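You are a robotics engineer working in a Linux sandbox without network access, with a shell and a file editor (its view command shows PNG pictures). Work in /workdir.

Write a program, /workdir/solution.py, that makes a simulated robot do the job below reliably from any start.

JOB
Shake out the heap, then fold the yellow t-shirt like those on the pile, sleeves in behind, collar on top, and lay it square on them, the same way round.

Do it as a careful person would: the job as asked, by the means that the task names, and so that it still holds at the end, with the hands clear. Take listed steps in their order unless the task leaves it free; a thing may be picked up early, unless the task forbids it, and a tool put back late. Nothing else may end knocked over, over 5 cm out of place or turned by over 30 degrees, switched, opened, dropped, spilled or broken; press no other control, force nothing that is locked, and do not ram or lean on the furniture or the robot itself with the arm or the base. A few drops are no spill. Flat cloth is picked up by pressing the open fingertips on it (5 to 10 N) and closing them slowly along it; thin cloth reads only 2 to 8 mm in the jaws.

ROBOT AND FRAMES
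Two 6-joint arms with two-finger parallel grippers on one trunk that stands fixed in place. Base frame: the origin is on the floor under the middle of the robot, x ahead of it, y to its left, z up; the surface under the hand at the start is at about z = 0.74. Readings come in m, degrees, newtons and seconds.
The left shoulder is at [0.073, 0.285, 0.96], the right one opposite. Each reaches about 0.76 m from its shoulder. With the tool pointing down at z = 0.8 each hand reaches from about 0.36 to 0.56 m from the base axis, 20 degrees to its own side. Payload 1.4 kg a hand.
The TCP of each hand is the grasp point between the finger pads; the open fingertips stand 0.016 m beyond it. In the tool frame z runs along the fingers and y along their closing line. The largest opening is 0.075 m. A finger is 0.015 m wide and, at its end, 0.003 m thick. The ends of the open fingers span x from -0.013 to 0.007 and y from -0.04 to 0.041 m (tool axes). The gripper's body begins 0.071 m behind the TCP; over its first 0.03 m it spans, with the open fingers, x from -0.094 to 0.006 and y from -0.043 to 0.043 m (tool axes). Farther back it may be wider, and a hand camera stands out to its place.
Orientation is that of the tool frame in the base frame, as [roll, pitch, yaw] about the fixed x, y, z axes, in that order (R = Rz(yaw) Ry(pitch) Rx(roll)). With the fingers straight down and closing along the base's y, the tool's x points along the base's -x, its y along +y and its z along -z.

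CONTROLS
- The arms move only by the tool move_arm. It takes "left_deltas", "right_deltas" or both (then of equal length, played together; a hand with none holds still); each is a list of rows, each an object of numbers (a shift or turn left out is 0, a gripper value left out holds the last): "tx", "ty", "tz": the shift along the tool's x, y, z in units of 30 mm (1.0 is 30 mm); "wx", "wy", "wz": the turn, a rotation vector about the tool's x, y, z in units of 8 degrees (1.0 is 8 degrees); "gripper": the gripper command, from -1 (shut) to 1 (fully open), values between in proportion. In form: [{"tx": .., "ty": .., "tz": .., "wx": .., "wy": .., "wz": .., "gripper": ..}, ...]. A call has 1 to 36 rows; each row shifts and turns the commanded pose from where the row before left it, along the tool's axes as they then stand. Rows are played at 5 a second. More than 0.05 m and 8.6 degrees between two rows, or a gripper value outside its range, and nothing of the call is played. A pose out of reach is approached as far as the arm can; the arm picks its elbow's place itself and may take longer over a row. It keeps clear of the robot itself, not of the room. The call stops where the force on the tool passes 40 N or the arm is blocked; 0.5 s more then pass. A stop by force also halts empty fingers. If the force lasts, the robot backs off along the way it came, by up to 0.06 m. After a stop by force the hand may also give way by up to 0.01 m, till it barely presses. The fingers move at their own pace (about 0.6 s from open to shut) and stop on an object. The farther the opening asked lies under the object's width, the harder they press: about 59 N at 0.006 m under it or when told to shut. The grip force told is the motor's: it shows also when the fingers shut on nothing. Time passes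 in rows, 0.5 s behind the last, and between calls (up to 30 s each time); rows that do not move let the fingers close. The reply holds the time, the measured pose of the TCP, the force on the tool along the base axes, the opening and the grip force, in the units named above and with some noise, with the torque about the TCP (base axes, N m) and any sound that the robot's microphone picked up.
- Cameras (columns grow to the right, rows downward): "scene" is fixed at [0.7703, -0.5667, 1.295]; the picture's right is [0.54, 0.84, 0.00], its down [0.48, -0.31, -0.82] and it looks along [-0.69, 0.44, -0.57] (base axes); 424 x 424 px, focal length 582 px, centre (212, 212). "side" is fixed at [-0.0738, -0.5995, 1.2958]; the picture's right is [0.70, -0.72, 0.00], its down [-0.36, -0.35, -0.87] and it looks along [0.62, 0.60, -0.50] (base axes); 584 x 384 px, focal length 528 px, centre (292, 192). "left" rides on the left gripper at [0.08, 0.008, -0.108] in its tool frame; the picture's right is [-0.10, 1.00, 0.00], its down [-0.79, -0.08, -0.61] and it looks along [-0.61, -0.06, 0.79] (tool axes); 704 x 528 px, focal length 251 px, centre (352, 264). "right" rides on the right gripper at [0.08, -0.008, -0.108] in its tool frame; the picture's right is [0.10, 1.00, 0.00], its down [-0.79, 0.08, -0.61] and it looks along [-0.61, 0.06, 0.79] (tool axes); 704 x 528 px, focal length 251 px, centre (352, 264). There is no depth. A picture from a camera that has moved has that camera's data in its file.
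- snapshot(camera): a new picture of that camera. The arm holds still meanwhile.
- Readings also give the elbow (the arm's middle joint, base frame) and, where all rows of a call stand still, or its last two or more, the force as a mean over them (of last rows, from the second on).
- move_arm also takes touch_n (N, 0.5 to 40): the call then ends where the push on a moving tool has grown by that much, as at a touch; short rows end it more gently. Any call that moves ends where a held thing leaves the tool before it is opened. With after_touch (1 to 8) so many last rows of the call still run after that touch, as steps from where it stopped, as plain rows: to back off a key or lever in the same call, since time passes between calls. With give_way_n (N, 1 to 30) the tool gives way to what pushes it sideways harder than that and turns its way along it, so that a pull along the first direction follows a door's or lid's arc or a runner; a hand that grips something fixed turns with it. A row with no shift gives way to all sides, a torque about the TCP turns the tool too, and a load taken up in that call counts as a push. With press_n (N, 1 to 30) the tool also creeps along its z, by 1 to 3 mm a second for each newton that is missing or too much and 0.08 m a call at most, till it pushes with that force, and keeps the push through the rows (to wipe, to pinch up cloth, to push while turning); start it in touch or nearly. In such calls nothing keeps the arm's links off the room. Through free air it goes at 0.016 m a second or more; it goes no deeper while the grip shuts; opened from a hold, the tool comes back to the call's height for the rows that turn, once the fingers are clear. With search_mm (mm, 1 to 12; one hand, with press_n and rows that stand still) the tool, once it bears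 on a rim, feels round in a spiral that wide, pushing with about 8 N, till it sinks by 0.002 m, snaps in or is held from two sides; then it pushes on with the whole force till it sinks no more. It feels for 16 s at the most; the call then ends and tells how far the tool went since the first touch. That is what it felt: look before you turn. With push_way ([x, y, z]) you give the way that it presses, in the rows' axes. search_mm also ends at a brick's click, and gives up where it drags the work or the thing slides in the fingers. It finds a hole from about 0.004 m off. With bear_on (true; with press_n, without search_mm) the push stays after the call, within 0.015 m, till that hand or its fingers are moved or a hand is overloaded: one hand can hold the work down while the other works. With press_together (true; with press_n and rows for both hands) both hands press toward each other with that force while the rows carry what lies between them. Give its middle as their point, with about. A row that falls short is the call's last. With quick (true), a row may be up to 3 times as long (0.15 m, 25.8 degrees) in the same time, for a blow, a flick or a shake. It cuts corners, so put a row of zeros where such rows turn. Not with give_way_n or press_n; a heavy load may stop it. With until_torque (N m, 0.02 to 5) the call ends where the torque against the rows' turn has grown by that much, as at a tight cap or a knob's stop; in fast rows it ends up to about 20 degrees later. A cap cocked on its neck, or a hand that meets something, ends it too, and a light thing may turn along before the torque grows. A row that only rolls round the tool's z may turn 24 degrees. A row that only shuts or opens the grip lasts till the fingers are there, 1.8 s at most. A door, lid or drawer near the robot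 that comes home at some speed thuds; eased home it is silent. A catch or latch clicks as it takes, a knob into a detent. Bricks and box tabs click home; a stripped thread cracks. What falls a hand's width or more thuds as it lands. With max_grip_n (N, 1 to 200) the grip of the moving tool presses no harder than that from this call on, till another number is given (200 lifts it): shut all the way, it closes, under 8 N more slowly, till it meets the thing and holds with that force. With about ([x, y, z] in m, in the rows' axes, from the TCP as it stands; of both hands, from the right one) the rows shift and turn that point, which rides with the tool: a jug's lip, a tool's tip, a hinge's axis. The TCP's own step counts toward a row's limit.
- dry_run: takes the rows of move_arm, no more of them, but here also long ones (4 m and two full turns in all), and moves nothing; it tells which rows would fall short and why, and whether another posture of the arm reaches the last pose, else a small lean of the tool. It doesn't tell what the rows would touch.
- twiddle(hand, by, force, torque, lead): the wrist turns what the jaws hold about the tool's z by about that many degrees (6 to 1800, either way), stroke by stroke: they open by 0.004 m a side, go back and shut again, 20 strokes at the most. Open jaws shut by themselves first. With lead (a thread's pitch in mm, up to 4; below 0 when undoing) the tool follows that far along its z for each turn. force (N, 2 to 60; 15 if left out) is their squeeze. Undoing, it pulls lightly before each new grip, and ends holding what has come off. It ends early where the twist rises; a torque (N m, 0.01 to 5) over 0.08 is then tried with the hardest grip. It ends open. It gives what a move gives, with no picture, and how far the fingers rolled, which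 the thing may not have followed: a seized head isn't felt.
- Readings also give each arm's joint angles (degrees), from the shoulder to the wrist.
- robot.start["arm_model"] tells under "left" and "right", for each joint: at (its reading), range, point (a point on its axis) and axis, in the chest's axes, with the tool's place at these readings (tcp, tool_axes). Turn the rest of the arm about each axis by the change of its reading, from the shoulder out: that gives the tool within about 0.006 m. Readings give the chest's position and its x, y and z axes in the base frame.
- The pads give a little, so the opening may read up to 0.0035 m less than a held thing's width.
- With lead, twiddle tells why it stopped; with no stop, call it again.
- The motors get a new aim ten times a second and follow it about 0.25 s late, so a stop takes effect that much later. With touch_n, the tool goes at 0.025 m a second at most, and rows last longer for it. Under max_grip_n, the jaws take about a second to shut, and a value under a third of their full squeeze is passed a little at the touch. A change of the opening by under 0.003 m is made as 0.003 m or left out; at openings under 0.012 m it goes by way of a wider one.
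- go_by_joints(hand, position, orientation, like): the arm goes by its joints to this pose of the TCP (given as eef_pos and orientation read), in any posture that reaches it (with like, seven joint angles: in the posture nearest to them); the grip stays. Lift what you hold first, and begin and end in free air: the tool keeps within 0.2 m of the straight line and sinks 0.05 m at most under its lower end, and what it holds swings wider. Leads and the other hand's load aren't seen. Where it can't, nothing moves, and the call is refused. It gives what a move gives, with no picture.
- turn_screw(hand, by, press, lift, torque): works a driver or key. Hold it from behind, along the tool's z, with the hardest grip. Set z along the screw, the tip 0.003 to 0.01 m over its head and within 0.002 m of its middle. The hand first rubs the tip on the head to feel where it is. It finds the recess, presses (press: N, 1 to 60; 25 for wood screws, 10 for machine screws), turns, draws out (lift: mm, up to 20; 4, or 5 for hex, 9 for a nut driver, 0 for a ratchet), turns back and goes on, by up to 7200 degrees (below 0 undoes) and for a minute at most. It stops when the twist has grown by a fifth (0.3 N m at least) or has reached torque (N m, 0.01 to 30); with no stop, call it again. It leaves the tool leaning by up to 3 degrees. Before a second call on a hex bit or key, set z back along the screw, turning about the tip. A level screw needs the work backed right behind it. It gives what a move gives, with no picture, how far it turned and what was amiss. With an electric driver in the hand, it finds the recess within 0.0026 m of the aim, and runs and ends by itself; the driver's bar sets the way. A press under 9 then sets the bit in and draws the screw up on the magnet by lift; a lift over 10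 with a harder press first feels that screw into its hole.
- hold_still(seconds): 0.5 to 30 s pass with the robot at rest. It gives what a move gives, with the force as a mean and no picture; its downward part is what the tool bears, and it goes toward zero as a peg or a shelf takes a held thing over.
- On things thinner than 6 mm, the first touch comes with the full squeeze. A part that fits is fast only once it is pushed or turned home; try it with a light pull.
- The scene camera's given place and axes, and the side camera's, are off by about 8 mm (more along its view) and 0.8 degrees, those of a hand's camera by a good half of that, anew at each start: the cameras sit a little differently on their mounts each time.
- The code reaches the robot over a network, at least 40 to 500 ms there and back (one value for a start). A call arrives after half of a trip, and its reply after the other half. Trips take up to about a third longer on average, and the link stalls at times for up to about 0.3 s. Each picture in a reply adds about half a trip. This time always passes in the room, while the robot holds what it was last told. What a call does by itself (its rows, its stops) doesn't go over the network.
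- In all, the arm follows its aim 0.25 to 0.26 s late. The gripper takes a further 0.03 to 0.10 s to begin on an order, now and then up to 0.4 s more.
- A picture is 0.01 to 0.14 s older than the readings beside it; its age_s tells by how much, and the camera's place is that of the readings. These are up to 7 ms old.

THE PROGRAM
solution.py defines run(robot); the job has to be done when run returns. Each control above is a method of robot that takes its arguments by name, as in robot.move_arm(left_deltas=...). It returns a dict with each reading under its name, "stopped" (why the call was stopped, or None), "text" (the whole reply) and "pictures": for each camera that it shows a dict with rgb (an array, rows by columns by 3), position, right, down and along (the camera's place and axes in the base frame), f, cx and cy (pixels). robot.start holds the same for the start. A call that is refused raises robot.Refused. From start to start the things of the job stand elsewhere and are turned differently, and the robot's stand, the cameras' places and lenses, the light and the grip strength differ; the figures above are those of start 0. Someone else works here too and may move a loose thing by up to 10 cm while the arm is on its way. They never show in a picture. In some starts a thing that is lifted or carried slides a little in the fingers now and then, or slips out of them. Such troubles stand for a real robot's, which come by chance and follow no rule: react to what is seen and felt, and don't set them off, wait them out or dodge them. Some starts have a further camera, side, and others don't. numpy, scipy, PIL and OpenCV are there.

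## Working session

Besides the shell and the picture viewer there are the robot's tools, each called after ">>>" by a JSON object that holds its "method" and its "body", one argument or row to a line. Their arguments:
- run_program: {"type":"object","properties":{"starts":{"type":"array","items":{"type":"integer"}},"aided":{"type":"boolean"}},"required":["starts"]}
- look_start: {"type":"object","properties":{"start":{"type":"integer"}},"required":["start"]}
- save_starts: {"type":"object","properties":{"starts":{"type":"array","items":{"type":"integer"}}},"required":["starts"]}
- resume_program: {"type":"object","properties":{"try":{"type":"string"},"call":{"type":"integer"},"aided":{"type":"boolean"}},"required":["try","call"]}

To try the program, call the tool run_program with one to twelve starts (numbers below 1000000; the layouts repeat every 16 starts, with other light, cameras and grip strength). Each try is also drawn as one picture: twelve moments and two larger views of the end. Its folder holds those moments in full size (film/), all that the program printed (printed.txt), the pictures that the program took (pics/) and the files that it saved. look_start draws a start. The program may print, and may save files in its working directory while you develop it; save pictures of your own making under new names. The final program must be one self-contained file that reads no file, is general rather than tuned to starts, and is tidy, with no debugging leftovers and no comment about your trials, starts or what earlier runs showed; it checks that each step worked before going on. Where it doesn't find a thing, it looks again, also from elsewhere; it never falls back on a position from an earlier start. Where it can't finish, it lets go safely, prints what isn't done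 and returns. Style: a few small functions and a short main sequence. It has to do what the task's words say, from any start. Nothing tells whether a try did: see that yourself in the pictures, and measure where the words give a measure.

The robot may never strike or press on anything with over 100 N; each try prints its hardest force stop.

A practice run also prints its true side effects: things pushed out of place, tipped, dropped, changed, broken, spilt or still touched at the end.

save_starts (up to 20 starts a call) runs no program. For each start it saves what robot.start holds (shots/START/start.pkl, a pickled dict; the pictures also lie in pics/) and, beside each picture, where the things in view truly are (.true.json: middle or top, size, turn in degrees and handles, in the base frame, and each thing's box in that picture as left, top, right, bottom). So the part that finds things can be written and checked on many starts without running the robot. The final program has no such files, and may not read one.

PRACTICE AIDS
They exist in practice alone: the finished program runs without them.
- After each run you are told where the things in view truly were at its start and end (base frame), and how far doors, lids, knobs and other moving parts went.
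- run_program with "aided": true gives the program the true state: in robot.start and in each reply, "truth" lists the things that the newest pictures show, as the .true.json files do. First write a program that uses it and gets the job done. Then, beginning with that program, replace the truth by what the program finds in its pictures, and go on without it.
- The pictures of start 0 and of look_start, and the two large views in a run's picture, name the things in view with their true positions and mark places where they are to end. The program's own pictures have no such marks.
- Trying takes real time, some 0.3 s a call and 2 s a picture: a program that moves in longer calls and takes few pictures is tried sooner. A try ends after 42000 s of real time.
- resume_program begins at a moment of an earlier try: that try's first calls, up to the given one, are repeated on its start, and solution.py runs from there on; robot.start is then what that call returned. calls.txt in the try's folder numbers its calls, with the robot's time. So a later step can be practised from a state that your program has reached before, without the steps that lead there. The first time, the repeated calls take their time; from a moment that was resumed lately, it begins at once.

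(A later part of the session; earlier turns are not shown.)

```bash
cd /workdir; cat src/g_job.py src/h_main.py; cat final.py; cat mk.sh
```

```text
# ---------------------------------------------------------------- the steps of the job

def corner(mask, score, inset):
    """A place just inside the cloth's edge where the score is highest."""
    points = MAP[mask]
    if len(points) < 50:
        raise Interrupted("the cloth is not in sight")
    tip = points[score(points).argmax()]
    return tip + inset * unit(points[abs(points - tip) < 0.04].mean() - tip + 1e-9)


def trailing_end(rig, scene, hand, inset=0):
    view = rig.see(hand)
    if inset: DUMP(rig, 'tip', [view])
    rgb, seen = table_map(view)
    return corner(largest_patch(yellow(rgb) & seen), lambda points: points.imag - 3 * scene.awkward(hand, points), inset)


def take_trailing_end(rig, scene, hand):
    """Pinch the left end of the cloth."""
    above = {hand: rig.pose[hand], **openings([hand], WIDE_OPEN)}
    for inset in (0.018, 0.026, 0.035):
        try:
            return pinch(rig, scene, {hand: trailing_end(rig, scene, hand, inset)}, opening=inset + 0.016)
        except Empty:
            LOG(rig, 'again')
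            let_go(rig, scene, [hand])
            rig.move(above)
    raise Empty


def hang_and_trail(rig, scene, y):
    """Shake the shirt from the right hand and draw it down to the right, so that its lowest point trails; return how long it hung."""
    rig.move(raised({"right": rig.pose["right"]}, 0.04), {"right": [0.37, y - 0.15, max(1.05, rig.pose["right"][2]), 25, 0, 0], "speed": 0.35},
             {"right": [0.35, y - 0.1, 1.385, 82, 0, 0], "speed": 0.4}, quick=True)
    shake(rig, ["right"])
    rig.move({"right": [0.36, y, TABLE + 0.52, 60, 0, 0]},
             {"right": [0.34, y - 0.33, TABLE + 0.2, 30, 0, 0], "left": [0.27, y + 0.04, 0.985, 5, 0, 30], "left_opening": WIDE_OPEN})
    return 0.53 + trailing_end(rig, scene, "left").imag - y


def change_ends(rig, scene, y):
    """Let the right hand put down its end of the trailing cloth and take the other, which lies at this y."""
    rig.move({"right": [0.3, rig.pose["right"][1] - 0.1, TABLE + 0.08, 10, 0, 0], "left": PARKED["left"]})
    let_go(rig, scene, ["right"])
    rig.move({"right": [0.26, y - 0.08, 0.985, 5, 0, 0], "right_opening": WIDE_OPEN, "speed": 0.35}, quick=True)
    take_trailing_end(rig, scene, "right")


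def shake_out(rig, scene, failed, sleeve):
    """Hang the shirt from a corner and take its lowest point, until the hands hold opposite corners; then spread it."""
    place = scene.best_place([0.25j, -0.25j, 0.3 - 0.17j, 0.3 + 0.17j], 10,
                             {"left": [0.22j, -0.03 + 0.18j, 0.28 + 0.12j], "right": -0.01 - 0.22j}, 0.32 + 0.22j)
    y = place.origin.imag + 0.17
    thin = 1 - cv2.blur(np.float32(scene.shirt), (41, 41))
    rig.move({"left": PARKED["left"]})
    first = corner(scene.shirt, lambda points: read_map(thin, points) - 4 * abs(points - (sleeve or points)) - 20 * scene.awkward("right", points)
                   + 3 * failed * (points / towards(120 * failed)).real, 0.018)
    pinch(rig, scene, {"right": first}, opening=0.035)
    long_enough = 0.485
    for tries_left in range(5, -1, -1):
        length = hang_and_trail(rig, scene, y)
        LOG(rig, 'length', round(length, 3))
        if tries_left and length < long_enough:
            change_ends(rig, scene, y + length - 0.53)
            long_enough = 0.485
            continue
        take_trailing_end(rig, scene, "left")
        hold = Hold(rig, scene)
        hold.span = 0.38
        hold.move(*way_up(rig, scene, {"left": rig.pose["left"]}, (0.05, 0.1)), hold.step(place.at(0.16), place.way, TABLE + 0.46))
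        hold.stretch(0.6)
        if hold.span > 0.475 or not tries_left:
            break
        rig.move({"right": [0.37, y - 0.15, 1.25, 50, 0, 0]}, {"left_opening": WIDE_OPEN, "rows": 1}, {"left": PARKED["left"]})
        long_enough += 0.04
    shake(rig, HANDS)
    hold.lay(place, (0.32, 0.39), (0.015, 0.08, 0.2), (0, 0.012, 0.1))


def spread_by_sleeves(rig, scene, failed, left, right):
    """Take the left sleeve's end and the other shoulder, and lay the shirt out with its hem toward the robot."""
    place = scene.best_place([0.115j, -0.195j, 0.33 - 0.25j, 0.33 + 0.23j], 5,
                             {"left": [-0.04 + 0.115j, 0.02 + 0.16j, 0.26 + 0.24j], "right": [-0.04 - 0.195j, 0.3 - 0.25j]}, 0.28 + 0.19j)
    hold = take(rig, scene, left, right, opening=0.036 + 0.005 * failed)
    hold.lift(place.at(0.13), place.way, TABLE + 0.52)
    hold.stretch(0.6)
    shake(rig, HANDS)
    hold.lay(place, (-0.02, 0.41), (0, 0.35, 0.2), (0.26, 0.09, 0.2), (0.28, 0.035, 0.1))


def hem_corner(scene, hand, hem):
    """A place on the hem, half a pinch in from its corner on this hand's side, or more if the pile is in the way."""
    side = 1j if hand == "left" else -1j
    end, outward = hem.at(HEM_END.real + side * HEM_END.imag), hem.way * unit(side - 1)
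    tip = corner(scene.seen_by[hand], lambda points: (points / outward).real - 15 * abs(points - end) ** 2, 0)
    for along in np.arange(0.016, 0.05, 0.004):
        place = scene.edge_from(hand, scene.on_cloth(tip + hem.way * (0.02 - side * along)), -hem.way) + 0.01 * hem.way
        if read_map(scene.to_pile, place) > 0.028:
            break
    return place


def lay_flat(rig, scene, failed, left, right, way):
    """Take both corners of the hem and lay the shirt out with its collar away from the robot."""
    shape = [-0.01 + 0.155j, -0.01 - 0.155j, 0.2 - 0.17j, 0.28 - 0.23j, 0.39 - 0.15j, 0.425 - 0.08j, 0.425 + 0.08j, 0.28 + 0.17j]
    place = scene.best_place(shape, 0, {"left": [0.01 + 0.145j, 0.015 + 0.09j], "right": [0.01 - 0.145j, 0.38 + 0.09j]}, 0.41 + 0.15j)
    hold = take(rig, scene, left + (0.005 - 0.015j) * failed * way, right + 0.005 * failed * way, closing=1j * way, opening=0.045, inward=0.015)
    hold.lift(place.at(0.18), place.way, TABLE + 0.55)
    hold.stretch(0.35, 0.015)
    shake(rig, HANDS)
    PEEK(rig, 'hemhang')
    hold.lay(place, (0.42, 0.44), (0.39, 0.37, 0.2), (0.04, 0.03, 0.2), (0, 0.012, 0.1))


def fold_sides(rig, scene, failed, shirt):
    """Lift the shirt by its left fold line and drape it right and back left, so that both sides go under."""
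    left, right = (scene.edge_from("left", shirt.at(-0.32), side * shirt.way) for side in (1j, -1j))
    hem = scene.edge_from("left", left + (right - left) / 4, -shirt.way) + (np.arange(0.02, 0.08, 0.002) + 0.02 * failed) * shirt.way
    hem = hem[scene.awkward("left", hem).argmin()]
    shoulder = scene.edge_from("right", shirt.at(-0.12 + 1j * 0.083), shirt.way) - (0.012 + 0.005 * failed) * shirt.way
    place = scene.best_place([-0.03 + 0.09j, -0.03 - 0.09j, 0.4 - 0.09j, 0.4 + 0.09j], -10,
                             {"left": [0.09j, 0.18 + 0.09j], "right": [0.36 + 0.09j, 0.18 - 0.09j]}, -0.1j)
    hold = take(rig, scene, hem, shoulder, closing=1j * shirt.way, turning=place.way / shirt.way, opening=0.045)
    hold.lift(place.at(0.18 + 0.066j), 1j * place.way, TABLE + 0.37)
    hold.stretch(hold.span + 0.035, 0.012)

    def over(across, height, lean=0, speed=0.15):
        near, far = place.at(0.18 + np.array([-0.5, 0.5]) * hold.span + 1j * across)
        return hold.steps((near + far) / 2, 1j * unit(far - near), TABLE + height, lean, speed)

    half = np.array([0.076, 0.077])
    PEEK(rig, 'sidehang')
    hold.move(*over(0.15 - half, 0.15 + 2 * half, 0, 0.08), *over(-0.02 - half, 2 * half))
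    hold.move(*over(0.02 - half, 2 * half - 0.005, 0, 0.1), *over(half - 0.03, 0.04, -30), *over(half, 0.012, -35, 0.06))
    let_go(rig, scene, HANDS)


def fold_onto_pile(rig, scene, failed, strip):
    """Lift the strip by its middle and lay it on the pile doubled, the collar's half on top."""
    pile, opening = scene.pile, 0.073
    left, right = (scene.edge_from(hand, strip.at(-HALF_LENGTH), side * strip.way) for hand, side in zip(HANDS, (1j, -1j)))
    middle, aside = (left + right) / 2, 1j * strip.way * (max(abs(left - right) / 2 - 0.03, 0.053) + 0.005 * failed)
    hold = take(rig, scene, middle + aside, middle - aside, closing=strip.way, turning=pile.way / strip.way, opening=opening, lean=32, thickness=0.0058)
    hold.span += 0.004
    hold.lean_in(6)
    length = HALF_LENGTH + 0.022 - opening / 2
    hold.lift(hold.middle, hold.way, PILE_TOP + length + 0.04)
    hold.move(*hold.steps(pile.at(0.015), pile.way, PILE_TOP + length + 0.03, 0, 0.15))
    rig.wait(1.0)
    WHERE(rig, 'halfhang')
    hold.move(*hold.steps(pile.at(0.015), pile.way, PILE_TOP + length + 0.005, 0, 0.06),
              *hold.steps(pile.at(0.031 - length), pile.way, PILE_TOP + 0.04, 15, 0.13),
              *hold.steps(pile.at(0.011 - length), pile.way, PILE_TOP + 0.018, 15, 0.06))
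    let_go(rig, scene, HANDS)


def take_off_pile(rig, scene, failed, cloth):
    """Lift a badly laid shirt off the pile by its thickest part, to begin anew."""
    pinch(rig, scene, {"left": MAP.flat[distance_to(cloth).argmin()]}, height=PILE_TOP + 0.012 - 0.003 * failed)
    rig.move(raised({"left": rig.pose["left"]}, 0.15))
    put_down(rig, scene)


# ---------------------------------------------------------------- choosing the next step

def on_pile(scene):
    """The map of the shirt if it lies on the pile, else None."""
    cloth = largest_patch(yellow(scene.at_height(PILE_TOP + 0.012)))
    if area(cloth & (scene.to_pile > 0.07)) < 0.003 < area(cloth):
        return cloth


def neat(scene, cloth, leeway):
    """Whether the shirt has the pile's edges and size, with nothing sticking out and the collar's front in the middle."""
    edge = scene.pile.own(outline(cloth)[0]) + HALF_LENGTH / 2
    beyond = np.array([[edge.real.max(), edge.imag.max()], [-edge.real.min(), -edge.imag.min()]]) - PILE_SIZE / 2
    body = cv2.morphologyEx(np.uint8(cloth), cv2.MORPH_OPEN, disc(0.04)) > 0
    uncovered = pink(scene.at_height(PILE_TOP - 0.007)) & (scene.to_pile < 0.15)
    darkness, centre = neckline(scene.at_height(PILE_TOP + 0.025), scene.pile)
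    worst = max(abs(beyond).max(), abs(beyond.sum(0)).max(), abs(scene.pile.own(centre).imag), stray(outline(cloth), scene.pile, FOLDED) - 0.006)
    LOG(RIG[0], 'pile stray %.3f uncovered %.4f neck %.3f out %.3f' % (worst, area(uncovered), darkness, distance_to(body)[cloth].max()), np.round(scene.pile.own(centre), 3), beyond.ravel())
    return worst < leeway and distance_to(body)[cloth].max() < 0.015 and area(uncovered) < 0.002 and darkness > 0.037


def sleeve_grips(scene, top):
    """The handiest places at the end of the left sleeve and on the other shoulder, the outer ones first."""
    lines = np.linspace(SLEEVE_END, CUFF_END, 6) - 0.005 - 0.016j, np.linspace(SHOULDER_END, NECK, 6)[:4].conj() - 0.017
    for hand, line in zip(HANDS, lines):
        places = np.array([scene.on_cloth(place) for place in top.at(line)])
        yield places[np.maximum(scene.awkward(hand, places) + 0.002 * np.arange(len(places)), 0.015).argmin()]


def handy(scene, grips):
    return all(scene.awkward(hand, place) < 0.05 for hand, place in zip(HANDS, grips))


def possible_steps(scene, done):
    """The steps that suit the way the shirt lies after those done since its shaking, the one nearest to the end first."""
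    edge, size = outline(scene.shirt), area(scene.shirt)
    strip, whole, hem = (match(edge, pattern, (-54, 55)) for pattern in (STRIP, FLAT, HEM))
    top, other_top = match(edge, LEFT_TOP, (-80, 40)), match(edge, RIGHT_TOP, (10, 100))
    LOG(RIG[0], 'area %.3f' % area(scene.shirt), *('%s %.2f %d' % (n, f.share, np.angle(f.way, deg=True)) for n, f in dict(whole=whole, near=hem, far=strip, top=top, other=other_top).items()), 'stray %.3f' % stray(edge, strip, STRIP))
    if stray(edge, strip, STRIP) < 0.035:
        yield fold_onto_pile, strip._replace(origin=scene.edge_from("right", strip.at(-0.1), strip.way) + 0.011 * strip.way)

    collar = size > 0.105 and (scene.collar(whole) or scene.collar(hem))
    share, slack = (0.7, 0.025) if done.count(lay_flat) > 1 else (0.78, 0.014)
    if collar and whole.share > share and hem.share > share - 0.08 and abs(hem.own(collar).real) < slack and abs(hem.own(collar).imag) < 0.05:
        yield fold_sides, Fit(collar, unit(collar - hem.at(HEM_END.real)), 1)

    upper, sleeve = (top, SLEEVE_END) if top.share > other_top.share - 0.05 else (other_top, SLEEVE_END.conjugate())
    face_up = collar or spread_by_sleeves in done and whole.share < 0.78 or upper.share > 0.62 and scene.collar(upper)
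    corners, sleeves = [hem_corner(scene, hand, hem) for hand in HANDS], list(sleeve_grips(scene, top))
    just_spread = spread_by_sleeves in done[-1:]
    if face_up and size > 0.076 and hem.share > (0.6 if just_spread else 0.85) and handy(scene, corners):
        yield lay_flat, *corners, hem.way
    if face_up and (upper is top or collar) and top.share > 0.62 and fold_sides not in done and not just_spread and handy(scene, sleeves):
        yield spread_by_sleeves, *sleeves
    yield shake_out, upper.at(SLEEVE_END.conjugate() if face_up else SLEEVE_END if upper.share > 0.71 else sleeve)


def next_step(scene, done, failed=()):
    """The next step with its arguments, or None once the shirt lies square on the pile."""
    cloth = on_pile(scene)
    if cloth is not None:
        return None if neat(scene, cloth, 0.016 + 0.003 * min(done.count(fold_onto_pile), 3)) else (take_off_pile, cloth)
    since = list(itertools.takewhile(lambda step: step is not shake_out, done[::-1]))[::-1]
    if not done or take_off_pile in since:
        return shake_out, None
    return next(step for step in possible_steps(scene, since) if step[0] is shake_out or max(since.count(step[0]), failed.count(step[0])) < 3)


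def work(rig, scene):
    """Look, do the step that suits what is seen, and look again; return whether the shirt ends square on the pile."""
    done, failed = [], []
    while len(done) < 40 and len(failed) < 9:
        step = [None]
        try:
            if failed:
                put_down(rig, scene)
            scene.look(rig)
            DUMP(rig, 'after_%s' % ('%s!' % (failed[-1] and NAMES[failed[-1].__name__]) if failed else done and NAMES[done[-1].__name__] or None), scene.views)
            step = next_step(scene, done, failed)
            if step is None or step[0] is take_off_pile and done.count(fold_onto_pile) >= 4:
                return step is None
            if ENOUGH(rig, step[0]): break
            step[0](rig, scene, failed.count(step[0]) % 3, *step[1:])
            done, failed = done + [step[0]], []
        except Interrupted as reason:
            LOG(rig, 'INTERRUPTED', repr(reason))
            failed.append(step[0])
    return False


def run(robot):
    rig, scene = Rig(robot), Scene()
    try:
        calibrate(rig)
        if work(rig, scene):
            return
        put_down(rig, scene)
    except (Interrupted, robot.Refused) as reason:
        print("Stopped:", reason)
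        robot.move_arm(**{hand + "_deltas": [{"gripper": 1.0}] for hand in HANDS})
    print("Not done: the yellow t-shirt does not lie neatly folded on the pile.")
"""Build the tidy solution.py from src (dev hooks stripped)."""
import glob,re,sys
s=''.join(open(f).read() for f in sorted(glob.glob('/workdir/src/[a-h]_*.py')))
s=''.join(l for l in s.splitlines(True) if not re.search(r'\b(LOG|DUMP|PEEK|WHERE|ENOUGH)\(',l))
s=s.replace('Refused as refusal:','Refused:').replace('except Interrupted as reason:','except Interrupted:')
compile(s,'solution.py','exec')
open(sys.argv[1] if len(sys.argv)>1 else '/workdir/solution.py','w').write(s)
#!/bin/sh
cd /workdir; cat src/[a-g]_*.py dev/dbg.py dev/$1.py > solution.py
```

```bash
cd /workdir; cat src/a_head.py src/b_arm.py src/c_calib.py
```

```text
"""Shake out a crumpled t-shirt, fold it and lay it on the pile of folded ones."""
import itertools
from collections import namedtuple

import cv2
import numpy as np
from scipy.ndimage import distance_transform_edt, map_coordinates
from scipy.optimize import least_squares
from scipy.spatial import cKDTree
from scipy.spatial.transform import Rotation

cv2.setNumThreads(1)

HANDS = ("left", "right")
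TABLE = 0.74
WIDE_OPEN = 0.075


# ---------------------------------------------------------------- the arms
# A pose is [x, y, z, tilt, side, roll]: the point between the fingertips, the outward tilt
# of the hand in the plane of its arm, and the angles of the last two joints.

SHOULDER = {"left": np.array([0.06, 0.3, 0.96]), "right": np.array([0.06, -0.3, 0.96])}
DOWN = np.diag([-1.0, 1.0, -1.0])
UPPER_ARM, FOREARM, FOREARM_BEND = 0.264, 0.2522, 13.76
TCP_TO_TIP, WRIST_TO_TIP = np.array([-0.003, 0.0, 0.016]), np.array([0.041, 0.0, 0.182])
JOINT_LOW = np.array([-140, -80, 35, -83, -80, -113])
JOINT_HIGH = np.array([140, 112, 165, 83, 80, 113])


def turn(axis, degrees):
    c, s = np.cos(np.radians(degrees)), np.sin(np.radians(degrees))
    return np.array({"x": [[1, 0, 0], [0, c, -s], [0, s, c]],
                     "y": [[c, 0, s], [0, 1, 0], [-s, 0, c]],
                     "z": [[c, -s, 0], [s, c, 0], [0, 0, 1]]}[axis])


def heading(v):
    return np.degrees(np.arctan2(v[1], v[0]))


def links(q):
    """Upper arm, forearm and hand as vectors in the arm's plane, and the tool's axes."""
    wrist = turn("y", q[1] + q[2] + q[3] - 180)
    axes = wrist @ turn("x", q[4]) @ turn("z", q[5]) @ DOWN
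    return (turn("y", q[1])[:, 2] * UPPER_ARM, turn("y", q[1] + q[2] - FOREARM_BEND)[:, 2] * FOREARM,
            axes @ WRIST_TO_TIP - 0.074 * wrist[:, 2], axes)


def tool_at(hand, q):
    upper, fore, rest, axes = links(q)
    plane = turn("z", q[0])
    return SHOULDER[hand] + plane @ (upper + fore + rest + [0.02, 0, 0]), plane @ axes


def sag(q):
    """How far the joints give under the arm's weight, in degrees."""
    upper, fore, rest = (v[0] for v in links(q)[:3])
    return np.array([0, 1.05 * upper + 0.67 * fore + 0.3 * rest, 0.67 * fore + 0.3 * rest, 1.6 * rest, 0, 0])


def joints_for(hand, pose):
    """Joint angles for a pose; an arm that is too short for it comes out overstretched."""
    tilt, side, roll = pose[3:]
    rest = links([0, 0, 0, 180 - tilt, side, roll])[2]
    x, y, z = pose[:3] - SHOULDER[hand]
    out = np.sqrt(max(x * x + y * y - rest[1] ** 2, 1e-6))
    r, z = out - 0.02 - rest[0], z - rest[2]
    straight = (r * r + z * z - UPPER_ARM ** 2 - FOREARM ** 2) / (2 * UPPER_ARM * FOREARM)
    elbow = np.arccos(np.clip(straight, -1, 1)) - max(straight - 1, 0)
    q1 = heading([z, r]) - heading([UPPER_ARM + FOREARM * np.cos(elbow), FOREARM * np.sin(elbow)])
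    q2 = np.degrees(elbow) + FOREARM_BEND
    return np.array([heading([x, y]) - heading([out, rest[1]]), q1, q2, 180 - tilt - q1 - q2, side, roll])


def pose_of(hand, position, axes):
    plane = turn("z", -heading(position - axes @ WRIST_TO_TIP - SHOULDER[hand])) @ axes
    tilt, side = heading([-plane[2, 2], plane[0, 2]]), np.degrees(np.arcsin(plane[1, 2]))
    roll = heading(((turn("y", -tilt) @ turn("x", side)).T @ plane @ DOWN)[:, 0])
    return np.array([*position, tilt, side, roll])


def in_reach(hand, pose):
    q = joints_for(hand, pose)
    return bool(np.all((q > JOINT_LOW) & (q < JOINT_HIGH)))


def within_reach(hand, pose):
    """The pose, with the hand tilted just as far as the arm needs."""
    tilted = (pose + np.array([0, 0, 0, more, 0, 0]) for more in sorted(range(-30, 50), key=abs))
    return next((one for one in tilted if in_reach(hand, one)), np.array(pose, float))


def raised(poses, by):
    return {hand: pose + np.array([0, 0, by, 0, 0, 0]) for hand, pose in poses.items()}


View = namedtuple("View", "rgb place axes f centre")


class Interrupted(Exception):
    """A move was stopped, or a step did not have its effect."""


class Empty(Interrupted):
    """The cloth is not in the fingers."""


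class Rig:
    """The robot, moved and read in true coordinates."""

    def __init__(self, robot):
        self.robot, self.reading = robot, robot.start
        self.errors = {hand: np.zeros(12) for hand in HANDS}   # joint zeros, camera shift, camera turn
        self.opening = dict.fromkeys(HANDS, WIDE_OPEN)
        self.mount, self.adrift = {}, False
        self.take_over()

    def read_tool(self, hand):
        axes = Rotation.from_euler("xyz", self.reading[hand + "_orientation"], degrees=True).as_matrix()
        return self.reading[hand + "_eef_pos"] + axes @ TCP_TO_TIP, axes

    def read_joints(self, hand):
        return joints_for(hand, pose_of(hand, *self.read_tool(hand)))

    def true_tool(self, hand):
        q = self.read_joints(hand)
        return tool_at(hand, q + sag(q) + self.errors[hand][:6])

    def width(self, hand):
        return self.reading[hand + "_gripper_width"]

    def take_over(self):
        """Go on from where the hands have got to."""
        self.command = {hand: self.read_tool(hand) for hand in HANDS}
        self.pose = {hand: pose_of(hand, *self.true_tool(hand)) for hand in HANDS}

    def anchor(self):
        """A stop leaves the commanded poses in doubt; set them to those that are read."""
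        self.wait(0.5)
        self.take_over()
        self.adrift = False
        for hand in HANDS:
            try:
                self.robot.go_by_joints(hand=hand, position=self.reading[hand + "_eef_pos"], like=self.reading[hand + "_joint angles"],
                                        orientation=self.reading[hand + "_orientation"])
            except self.robot.Refused as refusal:
                LOG(self, 'anchor refused', refusal)
                self.adrift = True

    def interrupt(self, reason):
        self.anchor()
        raise Interrupted(reason)

    def as_read(self, hand, q):
        return q - sag(q) - self.errors[hand][:6]

    def command_for(self, hand, pose):
        return tool_at(hand, self.as_read(hand, joints_for(hand, within_reach(hand, pose))))

    def rows_to(self, step, quick):
        """Rows for one step, for both hands, as many as its speed and the robot's limits ask for."""
        goal = {hand: within_reach(hand, step[hand]) if hand in step else self.pose[hand] for hand in HANDS}
        opening = {hand: step.get(hand + "_opening", self.opening[hand]) for hand in HANDS}
        farthest = max(np.linalg.norm(goal[hand][:3] - self.pose[hand][:3]) for hand in HANDS)
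        least = max(step.get("rows", 1), int(np.ceil(farthest / (0.2 * step.get("speed", 0.7 if quick else 0.24)))))
        for count in range(least, least + 40):
            rows, ends, fits = {hand: [] for hand in HANDS}, dict(self.command), True
            for hand, part in itertools.product(HANDS, np.arange(1, count + 1) / count):
                here, axes = ends[hand]
                if hand in step:
                    ends[hand] = self.command_for(hand, self.pose[hand] + part * (goal[hand] - self.pose[hand]))
                shift = (axes.T @ (ends[hand][0] - ends[hand][1] @ TCP_TO_TIP - here) + TCP_TO_TIP) / 0.03
                spin = Rotation.from_matrix(axes.T @ ends[hand][1]).as_rotvec(degrees=True) / 8
                grip = (self.opening[hand] + part * (opening[hand] - self.opening[hand])) / 0.0375 - 1
                if "rows" not in step:
                    grip = opening[hand] / 0.0375 - 1
                fits &= max(np.linalg.norm(shift) / 1.65, np.linalg.norm(spin) / 1.06) < (3 if quick else 1)
                rows[hand].append(dict(zip(("tx", "ty", "tz", "wx", "wy", "wz", "gripper"),
                                           map(float, [*shift, *spin, np.clip(grip, -1, 1)]))))
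            if fits:
                self.command, self.pose, self.opening = ends, goal, opening
                return rows
        raise Interrupted("no smooth way to that pose")

    def move(self, *steps, quick=False):
        """Play steps such as dict(left=pose, right_opening=0.04, speed=0.1) one after the other."""
        if self.adrift:
            self.anchor()
        parts = [self.rows_to(step, quick) for step in steps]
        rows = {hand: sum((part[hand] for part in parts), []) for hand in HANDS}
        for first in range(0, len(rows["left"]), 36):
            self.reading = self.robot.move_arm(**{hand + "_deltas": rows[hand][first:first + 36] for hand in HANDS},
                                               **({"quick": True} if quick else {}))
            short = [line for line in self.reading["text"].splitlines() if "out of reach" in line]
            if self.reading["stopped"] or short:
                self.interrupt(self.reading["stopped"] or short[0])
        if max(np.linalg.norm(self.read_tool(hand)[0] - self.command[hand][0]) for hand in HANDS) > 0.045:
            self.interrupt("a hand did not get to its place")

    def wait(self, seconds):
        self.reading = self.robot.hold_still(seconds=seconds)

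    def snapshot(self, hand):
        """A picture with the joint angles and the camera's nominal place on the hand."""
        picture = self.robot.snapshot(camera=hand)["pictures"][hand]
        position, axes = self.read_tool(hand)
        if hand not in self.mount:
            camera = np.stack([picture[key] for key in ("right", "down", "along")], 1)
            self.mount[hand] = axes.T @ (picture["position"] - position), Rotation.from_matrix(axes.T @ camera).as_matrix()
        return hand, self.read_joints(hand), picture

    def camera(self, hand, q, errors):
        position, axes = tool_at(hand, q + sag(q) + errors[:6])
        place, camera = self.mount[hand]
        return (position + axes @ (place + errors[6:9]),
                axes @ Rotation.from_rotvec(errors[9:], degrees=True).as_matrix() @ camera)

    def view(self, shot):
        hand, q, picture = shot
        return View(picture["rgb"], *self.camera(hand, q, self.errors[hand]), picture["f"],
                    np.array([picture["cx"], picture["cy"]]) - 0.5)

    def see(self, hand):
        return self.view(self.snapshot(hand))


# ---------------------------------------------------------------- self-calibration

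ERROR_SPREAD = np.array([1.5, 0.4, 0.4, 2, 2, 2.5] + [0.004] * 3 + [0.3] * 3)
GRIPPER_OUTLINE = np.array([[-0.33, -0.24], [-0.9, 0.3], [-0.62, 0.8], [-0.5, 1.1], [0.5, 1.1], [0.62, 0.8],
                            [0.9, 0.3], [0.33, -0.24], [0.13, -0.2], [0.13, 0.25], [-0.13, 0.25], [-0.13, -0.2]])


def gripper_mask(view):
    """The part of a hand camera's picture that its own open gripper may cover."""
    mask = np.zeros(view.rgb.shape[:2], np.uint8)
    return cv2.fillPoly(mask, [np.int32(GRIPPER_OUTLINE * view.f + view.centre)], 1) > 0


def landmarks(view):
    grey = cv2.cvtColor(view.rgb, cv2.COLOR_RGB2GRAY)
    sift = cv2.SIFT_create(1200, contrastThreshold=0.02, enable_precise_upscale=True)
    points, looks = sift.detectAndCompute(grey, np.uint8(~gripper_mask(view)))
    if len(points) < 2:
        return np.zeros((2, 2)), np.zeros((2, 128), np.float32)
    return (np.array([p.pt for p in points]) - view.centre) / view.f, np.sqrt(looks / looks.sum(1, keepdims=True))


def shared_rays(a, b, most=60):
    """Rays to the landmarks that two pictures share."""
    distance = np.sqrt(np.maximum(2 - 2 * a[1] @ b[1].T, 0))
    best, nearest = distance.argmin(1), np.partition(distance, 1, axis=1)
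    sure = (nearest[:, 0] < 0.75 * nearest[:, 1]) & (distance.argmin(0)[best] == np.arange(len(best)))
    pairs = np.hstack([a[0][sure], b[0][best[sure]]])
    if len(pairs) < 15:
        return pairs[:0]
    fitting = cv2.findEssentialMat(pairs[:, :2].copy(), pairs[:, 2:].copy(), np.eye(3), cv2.RANSAC, 0.999, 0.004)[1]
    if fitting is None or fitting.sum() < 12:
        return pairs[:0]
    return np.random.default_rng(0).permutation(pairs[fitting.ravel() > 0])[:most]


def fit_errors(rig, shots):
    """Find the joint zeros and camera mounts under which the rays of all pictures meet."""
    marks = [landmarks(rig.view(shot)) for shot in shots]
    found = [(i, j, shared_rays(marks[i], marks[j])) for i, j in itertools.combinations(range(len(shots)), 2)]
    first, second = (np.concatenate([np.full(len(f[2]), f[k]) for f in found]) for k in (0, 1))
    pairs = np.vstack([f[2] for f in found])
    rays = [np.c_[pairs[:, k:k + 2], np.ones(len(pairs))] for k in (0, 2)]

    def misses(x, scale):
        errors = dict(zip(HANDS, x.reshape(2, 12) * ERROR_SPREAD))
        places, axes = map(np.array, zip(*(rig.camera(hand, q, errors[hand]) for hand, q, _ in shots)))
        a, b = np.einsum("nij,nj->ni", axes[first], rays[0]), np.einsum("nij,nj->ni", axes[second], rays[1])
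        base = places[second] - places[first]
        across_a, across_b = np.cross(base, a), np.cross(base, b)
        miss = (across_a * b).sum(1) / np.sqrt((across_a ** 2 + across_b ** 2).sum(1)) / scale
        return np.r_[0.3 * miss / np.sqrt(1 + miss ** 2 / 4), x]

    x = np.zeros(24)
    for scale in (0.03, 0.008, 0.002):
        x = least_squares(misses, x, args=(scale,), max_nfev=8).x
    rig.errors = dict(zip(HANDS, x.reshape(2, 12) * ERROR_SPREAD))
    return int(np.sum(np.abs(misses(x, 0.002)[:-24]) < 0.4))


SURVEY = [([0.31, 0.30, 1.19, 55, 0, -30], [0.31, -0.30, 1.19, 55, 0, 0]),
          ([0.44, 0.02, 0.955, 15, 0, 50], [0.42, -0.42, 0.955, 10, 0, 55]),
          ([0.27, -0.05, 0.915, 20, -15, 70], [0.27, -0.50, 0.915, 20, -15, 60]),
          ([0.43, 0.11, 1.14, 40, -25, 20], [0.43, -0.275, 1.14, 40, -25, 20]),
          ([0.28, 0.225, 0.905, 10, 20, -30], [0.29, -0.165, 0.925, 10, 20, -30]),
          ([0.475, 0.25, 0.905, 25, 15, -55], [0.475, -0.145, 0.945, 30, 15, -55]),
          ([0.27, 0.06, 1.135, 27, 11, -110], [0.30, -0.425, 1.115, 22, 26, -110])]


def calibrate(rig):
    """Take pictures from many places and fit the errors to them, anew from higher up if too few landmarks agree."""
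    for higher in (0, 0.02, 0.04):
        shots = [rig.snapshot(hand) for hand in HANDS]
        for poses in SURVEY:
            rig.move(raised(dict(zip(HANDS, poses)), higher))
            shots += [rig.snapshot(hand) for hand in HANDS]
        agreeing = fit_errors(rig, shots)
        LOG(rig, 'cal', agreeing)
        rig.pose = {hand: pose_of(hand, *rig.true_tool(hand)) for hand in HANDS}
        if agreeing > 400:
            return
    raise Interrupted("the pictures of the hand cameras do not agree")
```

```bash
cd /workdir; cat src/d_see.py src/e_scene.py
```

```text
# ---------------------------------------------------------------- seeing
# Places on the table are complex numbers x + iy. Pictures are redrawn as maps of the table top,
# whose rows run along x and whose columns run along y.

CELL, MAP_CORNER, MAP_SHAPE = 0.002, -0.8j, (400, 620)
MAP = MAP_CORNER + CELL * (np.arange(MAP_SHAPE[0])[:, None] + 1j * np.arange(MAP_SHAPE[1]))


def towards(degrees):
    return np.exp(1j * np.radians(degrees))


def read_map(values, places):
    cells = (np.ravel(places) - MAP_CORNER) / CELL
    return map_coordinates(values, [cells.real, cells.imag], np.float32, order=1, mode="nearest").reshape(np.shape(places))


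def disc(diameter):
    return cv2.getStructuringElement(cv2.MORPH_ELLIPSE, (2 * round(diameter / CELL / 2) + 1,) * 2)


def largest_patch(mask):
    count, labels, stats, _ = cv2.connectedComponentsWithStats(np.uint8(mask), connectivity=4)
    return labels == 1 + stats[1:, cv2.CC_STAT_AREA].argmax() if count > 1 else np.zeros(mask.shape, bool)


def yellow(rgb):
    hue, saturation, value = cv2.split(cv2.cvtColor(cv2.GaussianBlur(rgb, (3, 3), 0), cv2.COLOR_RGB2HSV))
    return (hue >= 11) & (hue <= 29) & (saturation > 135) & (value > 25)


def pink(rgb):
    red, green, blue = cv2.split(np.log(cv2.GaussianBlur(np.float32(rgb), (3, 3), 0) + 8))
    return (red - green > 0.2) & (red + blue - 2 * green > 0.3) & (red > 4)


def table_map(view, height=TABLE + 0.003):
    """The picture as seen from above at this height, and where the table is really in sight."""
    seen = np.float32((np.dstack([MAP.real, MAP.imag, np.full(MAP_SHAPE, height)]) - view.place) @ view.axes)
    pixels = np.float32(view.f * seen[..., :2] / np.maximum(seen[..., 2:], 1e-3) + view.centre)
    free = np.uint8(~gripper_mask(view) | (view.rgb.max(2) > 110) | yellow(view.rgb) | pink(view.rgb))
    free = cv2.erode(free, np.ones((5, 5)))
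    return cv2.remap(view.rgb, pixels, None, cv2.INTER_LINEAR), cv2.remap(free, pixels, None, cv2.INTER_NEAREST) > 0


def mosaic(maps):
    """One map out of several, each filling the gaps of those before it."""
    whole = np.zeros(MAP_SHAPE + (3,), np.uint8)
    for rgb, seen in maps[::-1]:
        whole[seen] = rgb[seen]
    return whole


def bare_table(rgb, seen):
    """The plain, pale ground round the shirt, with the shirt's own place."""
    light = np.log(cv2.GaussianBlur(np.float32(rgb), (0, 0), 1.2) + 8)
    even = cv2.morphologyEx(light, cv2.MORPH_GRADIENT, np.ones((5, 5))).max(2) < 0.12
    plain = cv2.morphologyEx(np.uint8(seen & even & (np.ptp(light, axis=2) < 0.4) & (rgb.max(2) > 90)),
                             cv2.MORPH_OPEN, disc(0.05))
    return largest_patch(plain | cv2.dilate(np.uint8(largest_patch(yellow(rgb) & seen)), disc(0.05)))


def trace(corners, step=0.004):
    """Evenly spaced points along a line that runs anticlockwise, over their outward normals."""
    length = np.r_[0, np.cumsum(abs(np.diff(corners)))]
    along = np.arange(step / 2, length[-1], step)
    ahead = np.interp(along + step, length, corners) - np.interp(along - step, length, corners)
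    return np.array([np.interp(along, length, corners), -1j * ahead / np.maximum(abs(ahead), 1e-9)])


def outline(mask):
    contours = cv2.findContours(np.uint8(mask), cv2.RETR_EXTERNAL, cv2.CHAIN_APPROX_NONE)[0]
    columns, rows = max(contours, key=len)[:, 0].T
    corners = np.convolve(np.pad(MAP[rows, columns], (2, 3), "wrap"), np.ones(5) / 5, "valid")
    points, normals = trace(corners, 0.003)
    return np.array([points + normals * CELL / 2, normals])


class Fit(namedtuple("Fit", "origin way share")):
    """Where a pattern lies and points, and what share of it was found there."""

    def at(self, points):
        return self.origin + self.way * points

    def own(self, places):
        return (places - self.origin) / self.way


def match(edge, pattern, headings=(-180, 180)):
    """Lay a pattern, or a part of one, on an outline so that as much of it as possible coincides."""
    def spread(points, normals):
        return np.c_[points.real, points.imag, 0.012 * normals.real, 0.012 * normals.imag]

    def guess(way):
        i, j = np.nonzero((edge[1, ::2, None] * np.conj(way * pattern[1, ::2])).real > 0.92)
        votes = edge[0, ::2][i] - way * pattern[0, ::2][j]
        low = edge[0].mean() - 0.6 - 0.6j
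        tally = np.histogram2d((votes - low).real, (votes - low).imag, 200, [[0, 1.2]] * 2)[0]
        tally = cv2.GaussianBlur(tally, (0, 0), 1.0)
        return Fit(low + 0.006 * (complex(*np.unravel_index(tally.argmax(), tally.shape)) + 0.5 + 0.5j), way, tally.max())

    def refine(fit):
        for scale in np.geomspace(0.015, 0.005, 8):
            points = fit.at(pattern[0])
            distance, nearest = tree.query(spread(points, fit.way * pattern[1]))
            goals, normals = edge[:, nearest]
            weight, middle = 1 / (1 + (distance / scale) ** 2), points.mean()
            terms = (np.array([1 + 0 * points, 1j + 0 * points, 1j * (points - middle), goals - points]) * normals.conj()).real
            x, y, spin = np.linalg.lstsq((terms[:3] * weight).T, terms[3] * weight, rcond=0.003)[0]
            fit = Fit(middle + (fit.origin - middle) * np.exp(1j * spin) + x + 1j * y, fit.way * np.exp(1j * spin),
                      np.mean(1 / (1 + (distance / 0.01) ** 4)))
        return fit

    tree = cKDTree(spread(*edge))
    guesses = sorted(map(guess, towards(np.arange(*headings, 6))), key=lambda fit: -fit.share)
    fits = [fit if abs(fit.way - first.way) < 0.35 else fit._replace(share=0) for first in guesses[:10] for fit in [refine(first)]]
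    return max(fits, key=lambda fit: fit.share)


# ---------------------------------------------------------------- the shirt's pattern
# From between the collar's tips; real parts point away from the hem, imaginary parts to the left.

NECK, SHOULDER_END, SLEEVE_END = -0.017 + 0.066j, -0.046 + 0.137j, -0.109 + 0.246j
CUFF_END, ARMPIT, HEM_END = -0.194 + 0.198j, -0.18 + 0.163j, -0.42 + 0.155j
COLLAR = [NECK.conjugate(), -0.052j, -0.009 - 0.03j, -0.011, -0.009 + 0.03j, 0.052j, NECK]
SLEEVE = [SHOULDER_END, SLEEVE_END, CUFF_END, ARMPIT]


def mirrored(corners):
    return list(np.conj(corners[::-1]))


def both_sides(side):
    return trace(mirrored(side) + COLLAR + side + [np.conj(side[-1])])


HALF_LENGTH, HALF_WIDTH = 0.215, 0.084
FLANK = [-0.21 + 0.16j, -0.38 + 0.155j]
FLAT = np.hstack([trace([SHOULDER_END.conjugate()] + COLLAR + [SHOULDER_END]), trace(FLANK), trace(mirrored(FLANK))])
LEFT_TOP = trace(COLLAR + SLEEVE)
RIGHT_TOP = trace(mirrored(SLEEVE) + COLLAR)
HEM = trace([HEM_END + 0.12 + 0.004j, HEM_END, HEM_END.conjugate(), HEM_END.conjugate() + 0.12 - 0.004j])
STRIP = both_sides([-0.027 + 1j * HALF_WIDTH, -0.42 + 0.08j])
FOLDED = both_sides([-0.022 + 0.087j, -0.208 + 0.085j, -0.215 + 0.05j])


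def stray(edge, fit, pattern):
    """The greatest distance between an outline and a pattern laid on it."""
    distances = abs(edge[0][:, None] - fit.at(pattern[0]))
    return max(distances.min(0).max(), distances.min(1).max())


def neckline(rgb, shirt):
    """The deep round seam that only the collar's front has: how dark it shows, and its centre."""
    light = np.log(cv2.GaussianBlur(np.float32(rgb[..., :2]).sum(2), (0, 0), 0.6) + 8)
    light[~yellow(rgb)] = np.nan
    centres = shirt.at(np.arange(-0.03, 0.026, 0.0015)[:, None] + 1j * np.arange(-0.036, 0.037, 0.0015)).ravel()
    arcs = -shirt.way * np.arange(0.035, 0.066, 0.0025)[:, None] * towards(np.linspace(-60, 60, 48))
    rings = read_map(light, centres[:, None, None] + arcs)
    darker = np.nan_to_num((rings[:, :-4] + rings[:, 4:]) / 2 - rings[:, 2:-2])
    all_along = np.sort(darker.reshape(len(centres), -1, 6, 8).mean(3))[..., 1].max(1)
    return all_along.max(), centres[all_along.argmax()]


# ---------------------------------------------------------------- the table and what is on it

PILE_TOP, PILE_SIZE = TABLE + 0.042, np.array([0.229, 0.189])
OVER_PILE = {"left": [0.27, 0.06, 1.135, 27, 11, -110], "right": [0.30, -0.425, 1.115, 22, 26, -110]}
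OVER_SHIRT = [0.38, -0.04, 1.115, 28, -30, 105]
PARKED = {"left": np.array([0.3, 0.33, 1.05, 15, 0, 0]), "right": np.array([0.26, -0.55, 1.05, 15, 0, 0])}


def flat(position):
    return complex(*position[:2])


def unit(way):
    return way / abs(way)


def area(mask):
    return mask.sum() * CELL ** 2


def distance_to(mask):
    """Distance to a region of the map; below zero within it."""
    return CELL * (distance_transform_edt(~mask) - distance_transform_edt(mask))


class Scene:
    """What the hand cameras have shown of the table."""

    def __init__(self):
        self.bare, self.pile, self.obstacles = np.zeros(MAP_SHAPE, bool), None, []

    def look(self, rig):
        """Find the shirt and the pile, from other places too if need be."""
        for shift in ([0, 0], [0.05, 0.06], [0.03, -0.06]):
            aside = np.r_[shift, 0, 0, 0, 0]
            rig.move(*travel(rig, self, {hand: OVER_PILE[hand] + aside for hand in HANDS}, WIDE_OPEN))
            over_pile, right = rig.see("left"), rig.see("right")
            rig.move({"left": OVER_SHIRT + aside})
            if self.find([right, rig.see("left"), over_pile]):
                return self.map_free_room()
        raise Interrupted("the yellow t-shirt or the pile is not in sight")

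    def find(self, views):
        self.views, self.maps = views, [table_map(view) for view in views]
        self.seen_by = {"right": largest_patch(yellow(mosaic(self.maps))),
                        "left": largest_patch(yellow(mosaic(self.maps[1:] + self.maps[:1])))}
        self.shirt = self.seen_by["left"] & self.seen_by["right"]
        top = largest_patch(pink(self.at_height(PILE_TOP - 0.007)))
        if area(top) > 0.028:
            self.pile = match(outline(top), FOLDED)
        return self.pile is not None and area(self.shirt) > 0.005

    def at_height(self, height):
        return mosaic([table_map(view, height) for view in self.views[::-1]])

    def map_free_room(self):
        self.bare |= np.any([bare_table(*one) for one in self.maps], 0)
        beside = self.pile.own(MAP) + HALF_LENGTH / 2
        self.to_pile = distance_to((abs(beside.real) < 0.115) & (abs(beside.imag) < 0.1))
        free = cv2.morphologyEx(np.uint8(self.bare | (self.to_pile < 0.05)), cv2.MORPH_CLOSE, disc(0.02))
        in_the_way = cv2.morphologyEx(free, cv2.MORPH_OPEN, disc(0.12)) == 0
        self.to_things = distance_to(in_the_way & (MAP.real > 0.3) & (MAP.imag < 0.25))
        to_edge = distance_to(in_the_way & (MAP.real <= 0.3))
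        self.crowding = np.max([0 * to_edge, 0.015 - self.to_things, 0.4 * (0.01 - to_edge), 0.015 - self.to_pile], 0)
        self.obstacles = [(self.to_pile, PILE_TOP, 0), (self.to_things, 1.0, 0.25)]

    def collar(self, shirt):
        """The place between the collar's tips, or None unless the collar shows its front."""
        darkness, centres = map(np.array, zip(*(neckline(rgb, shirt) for rgb, _ in self.maps)))
        LOG(RIG[0], 'neckline', darkness)
        if darkness.mean() > 0.033:
            below = centres[darkness > 0.033].mean() - 0.045 * shirt.way
            return self.edge_from("right", below, shirt.way) + 0.011 * shirt.way

    def edge_from(self, hand, inside, way):
        """Where a line from within the shirt leaves it, as this hand's camera sees it."""
        line = inside + way * np.arange(0, 0.3, 0.001)
        return line[np.argmax(read_map(np.float32(self.seen_by[hand]), line) < 0.5)]

    def on_cloth(self, place):
        inner = MAP[cv2.erode(np.uint8(self.shirt), disc(0.02)) > 0]
        return inner[abs(inner - place).argmin()]

    def awkward(self, hand, places):
        """By how much places on the table lie too near or too far for a pinch of this hand."""
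        away = abs(places - flat(SHOULDER[hand]))
        return np.max([0 * away, away - 0.605, 0.17 - away, 2 * (0.22 - places.real),
                       2 * (0.04 - read_map(self.to_pile, places)), 0.04 - read_map(self.to_things, places)], 0)

    def best_place(self, shape, aim, touched, far):
        """Where a shape lies free, with its touched places handy and its far place within the left hand's reach."""
        origins = (np.arange(0.19, 0.355, 0.01)[:, None] + 1j * np.arange(-0.5, 0, 0.01)).reshape(-1, 1, 1)
        turns = np.arange(-30, 31, 5)[:, None]

        def at(points):
            return origins + towards(aim + turns) * np.atleast_1d(points)

        rim = trace(np.r_[shape, shape[0]], 0.04)[0]
        excess = [0.8 * read_map(self.crowding, at(np.r_[rim, (rim[::3] + rim.mean()) / 2, rim.mean()])),
                  np.maximum(abs(at(far) - flat(SHOULDER["left"])) - 0.7, 0), 2 * np.maximum(0.22 - at(far).real, 0),
                  *(self.awkward(hand, at(touched[hand])) for hand in HANDS)]
        cost = sum((part ** 2).sum(2) for part in excess)
        cost += (0.0005 * turns.T) ** 2 + (0.05 * abs(origins[:, 0] - 0.22 + 0.2j)) ** 2
        i, j = np.unravel_index(cost.argmin(), cost.shape)
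        return Fit(origins[i, 0, 0], towards(aim + turns[j, 0]), cost.min())


# ---------------------------------------------------------------- postures
# Each arm is covered with balls (x, y, z, radius) in the axes of its upper arm, forearm, wrist and tool.

BALLS = [np.array(part) for part in (
    [[0, 0, 0.1, 0.06], [0, 0, 0.167, 0.057], [0, 0, 0.231, 0.07]],
    [[-0.06, 0, 0.033, 0.104], [0, 0, 0.14, 0.056], [-0.007, 0, 0.206, 0.058], [0.006, 0, 0.252, 0.063]],
    [[0.066, 0, -0.076, 0.047]],
    [[-0.012, 0, -0.025, 0.034], [-0.002, 0.03, -0.07, 0.019], [-0.002, -0.03, -0.07, 0.019], [-0.077, 0.024, -0.082, 0.026],
     [-0.077, -0.024, -0.082, 0.026], [-0.055, 0, -0.17, 0.042], [0.09, 0, -0.138, 0.019], [0.027, 0, -0.143, 0.021]])]
RADII = np.vstack(BALLS)[:, 3]
OF_HAND, BEHIND_FINGERS = slice(8, None), slice(9, None)


def balls(hand, q):
    upper, fore, rest, axes = links(q)
    frames = [(0, turn("y", q[1])), (upper, turn("y", q[1] + q[2] - FOREARM_BEND)),
              (upper + fore, turn("y", q[1] + q[2] + q[3] - 180)), (upper + fore + rest, axes)]
    centres = np.vstack([origin + part[:, :3] @ frame.T for part, (origin, frame) in zip(BALLS, frames)])
    return SHOULDER[hand] + (centres + [0.02, 0, 0]) @ turn("z", q[0]).T


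def from_trunk(x, y, z):
    """Distance from the beam that carries the arms, and from their two posts."""
    ahead, above = x - 0.159, abs(z - 0.83) - 0.027
    beam = np.linalg.norm(np.maximum([ahead, abs(y) - 0.44, above], 0), axis=0) + np.minimum(np.maximum(ahead, above), 0) * (abs(y) < 0.44)
    return np.minimum(beam, np.linalg.norm([x - 0.054, abs(y) - 0.3, np.maximum(z - 0.977, 0)], axis=0) - 0.06)


def strain(rig, scene, joints, margin=0.025):
    """By how much the arms go beyond their ranges, into each other and into the things around, in metres."""
    left, right = (balls(hand, rig.as_read(hand, joints[hand])) for hand in HANDS)
    between = np.linalg.norm(left[:, None] - right, axis=2) - RADII[:, None] - RADII
    trunk = from_trunk(*np.vstack([left[OF_HAND], right[OF_HAND]]).T) - np.tile(RADII[OF_HAND], 2)
    tight = np.r_[-between.ravel(), margin - trunk]
    x, y, z = np.vstack([balls(hand, joints[hand])[BEHIND_FINGERS] for hand in HANDS]).T
    things = [np.maximum(read_map(distance, x + 1j * y) + slope * (z - TABLE), z - top)
              for distance, top, slope in scene.obstacles]
    room = np.min(things + [z - TABLE - 0.01], 0) - np.tile(RADII[BEHIND_FINGERS], 2)
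    beyond = [0.002 * (np.maximum(JOINT_LOW - q, q - JOINT_HIGH) + 1.5) for q in joints.values()]
    return np.maximum(0, np.concatenate([np.maximum(tight, 0.08 * (tight + 0.02)), 0.002 - room, *beyond]))


def pointing(closing, lean=0):
    """Axes of a hand that closes along one way and leans from the vertical by a vector in degrees."""
    leaning = Rotation.from_rotvec([np.imag(lean), -np.real(lean), 0], degrees=True).as_matrix()
    return leaning @ turn("z", np.angle(closing, deg=True) - 90) @ DOWN


def postures(rig, scene, places, height, wanted, before=None):
    """Poses with the fingertips at these places and as near the wanted axes as the arms and the room allow.

    They follow on from the poses before; without those, they are for a pinch, with both fingertips level.
    """
    tips = {hand: np.array([place.real, place.imag, z]) for (hand, place), z in zip(places.items(), np.broadcast_to(height, len(places)))}
    first = np.array([(before[hand] if before else within_reach(hand, pose_of(hand, tips[hand], wanted[hand])))[3:]
                      for hand in tips])
    ideal = np.array([wanted[hand] for hand in tips])

    def poses(change):
        return {hand: np.r_[tips[hand], angles] for hand, angles in zip(tips, first + change.reshape(-1, 3))}

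    def misses(change):
        joints = {hand: joints_for(hand, pose) for hand, pose in {**rig.pose, **poses(change)}.items()}
        axes = np.array([tool_at(hand, joints[hand])[1] for hand in tips])
        twist = axes[:, 0, 1] * ideal[:, 1, 1] - axes[:, 1, 1] * ideal[:, 0, 1]
        return np.r_[300 * strain(rig, scene, joints, 0.025 if before else 0.033), 30 * (not before) * axes[:, 2, 1],
                     (axes - ideal).ravel(), 3 * twist, 0.008 * change]

    tried = []
    for tilt in (0, 25, -20):
        tried.append(least_squares(misses, np.tile([tilt, 0.0, 0.0], len(tips)), x_scale=15.0, max_nfev=30, xtol=1e-3, ftol=1e-3))
        found = min(tried, key=lambda one: one.cost)
        if np.abs(found.fun[:-13 * len(tips)]).max() < 1.5:
            break
    else:
        LOG(rig, 'strained', bool(before), np.round(list(places.values()), 3), np.round(height, 3), np.abs(found.fun).argmax(), np.abs(found.fun).max().round(1), found.x)
        if not before and np.abs(found.fun[:-13 * len(tips)]).max() > 3:
            raise Interrupted("out of reach")
    return poses(found.x)


def travel(rig, scene, goal, opening):
    """Steps that take empty hands to these poses: both at once, or one first if that keeps them clearer."""
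    def tightness(route):
        worst, here = 0, rig.pose
        for stop in route:
            there = {**here, **stop}
            for part in np.linspace(0.1, 1, 10):
                poses = {hand: within_reach(hand, here[hand] + part * (there[hand] - here[hand])) for hand in HANDS}
                worst = max(worst, strain(rig, scene, {hand: joints_for(hand, poses[hand]) for hand in HANDS}).max())
            here = there
        return worst + 0.005 * len(route)

    routes = [[goal]] + [[{hand: poses[hand]}, goal] for poses in (goal, PARKED) for hand in goal]
    first, *rest = min(routes, key=tightness)
    return [{**first, **{hand + "_opening": opening for hand in goal}}, *rest]
```

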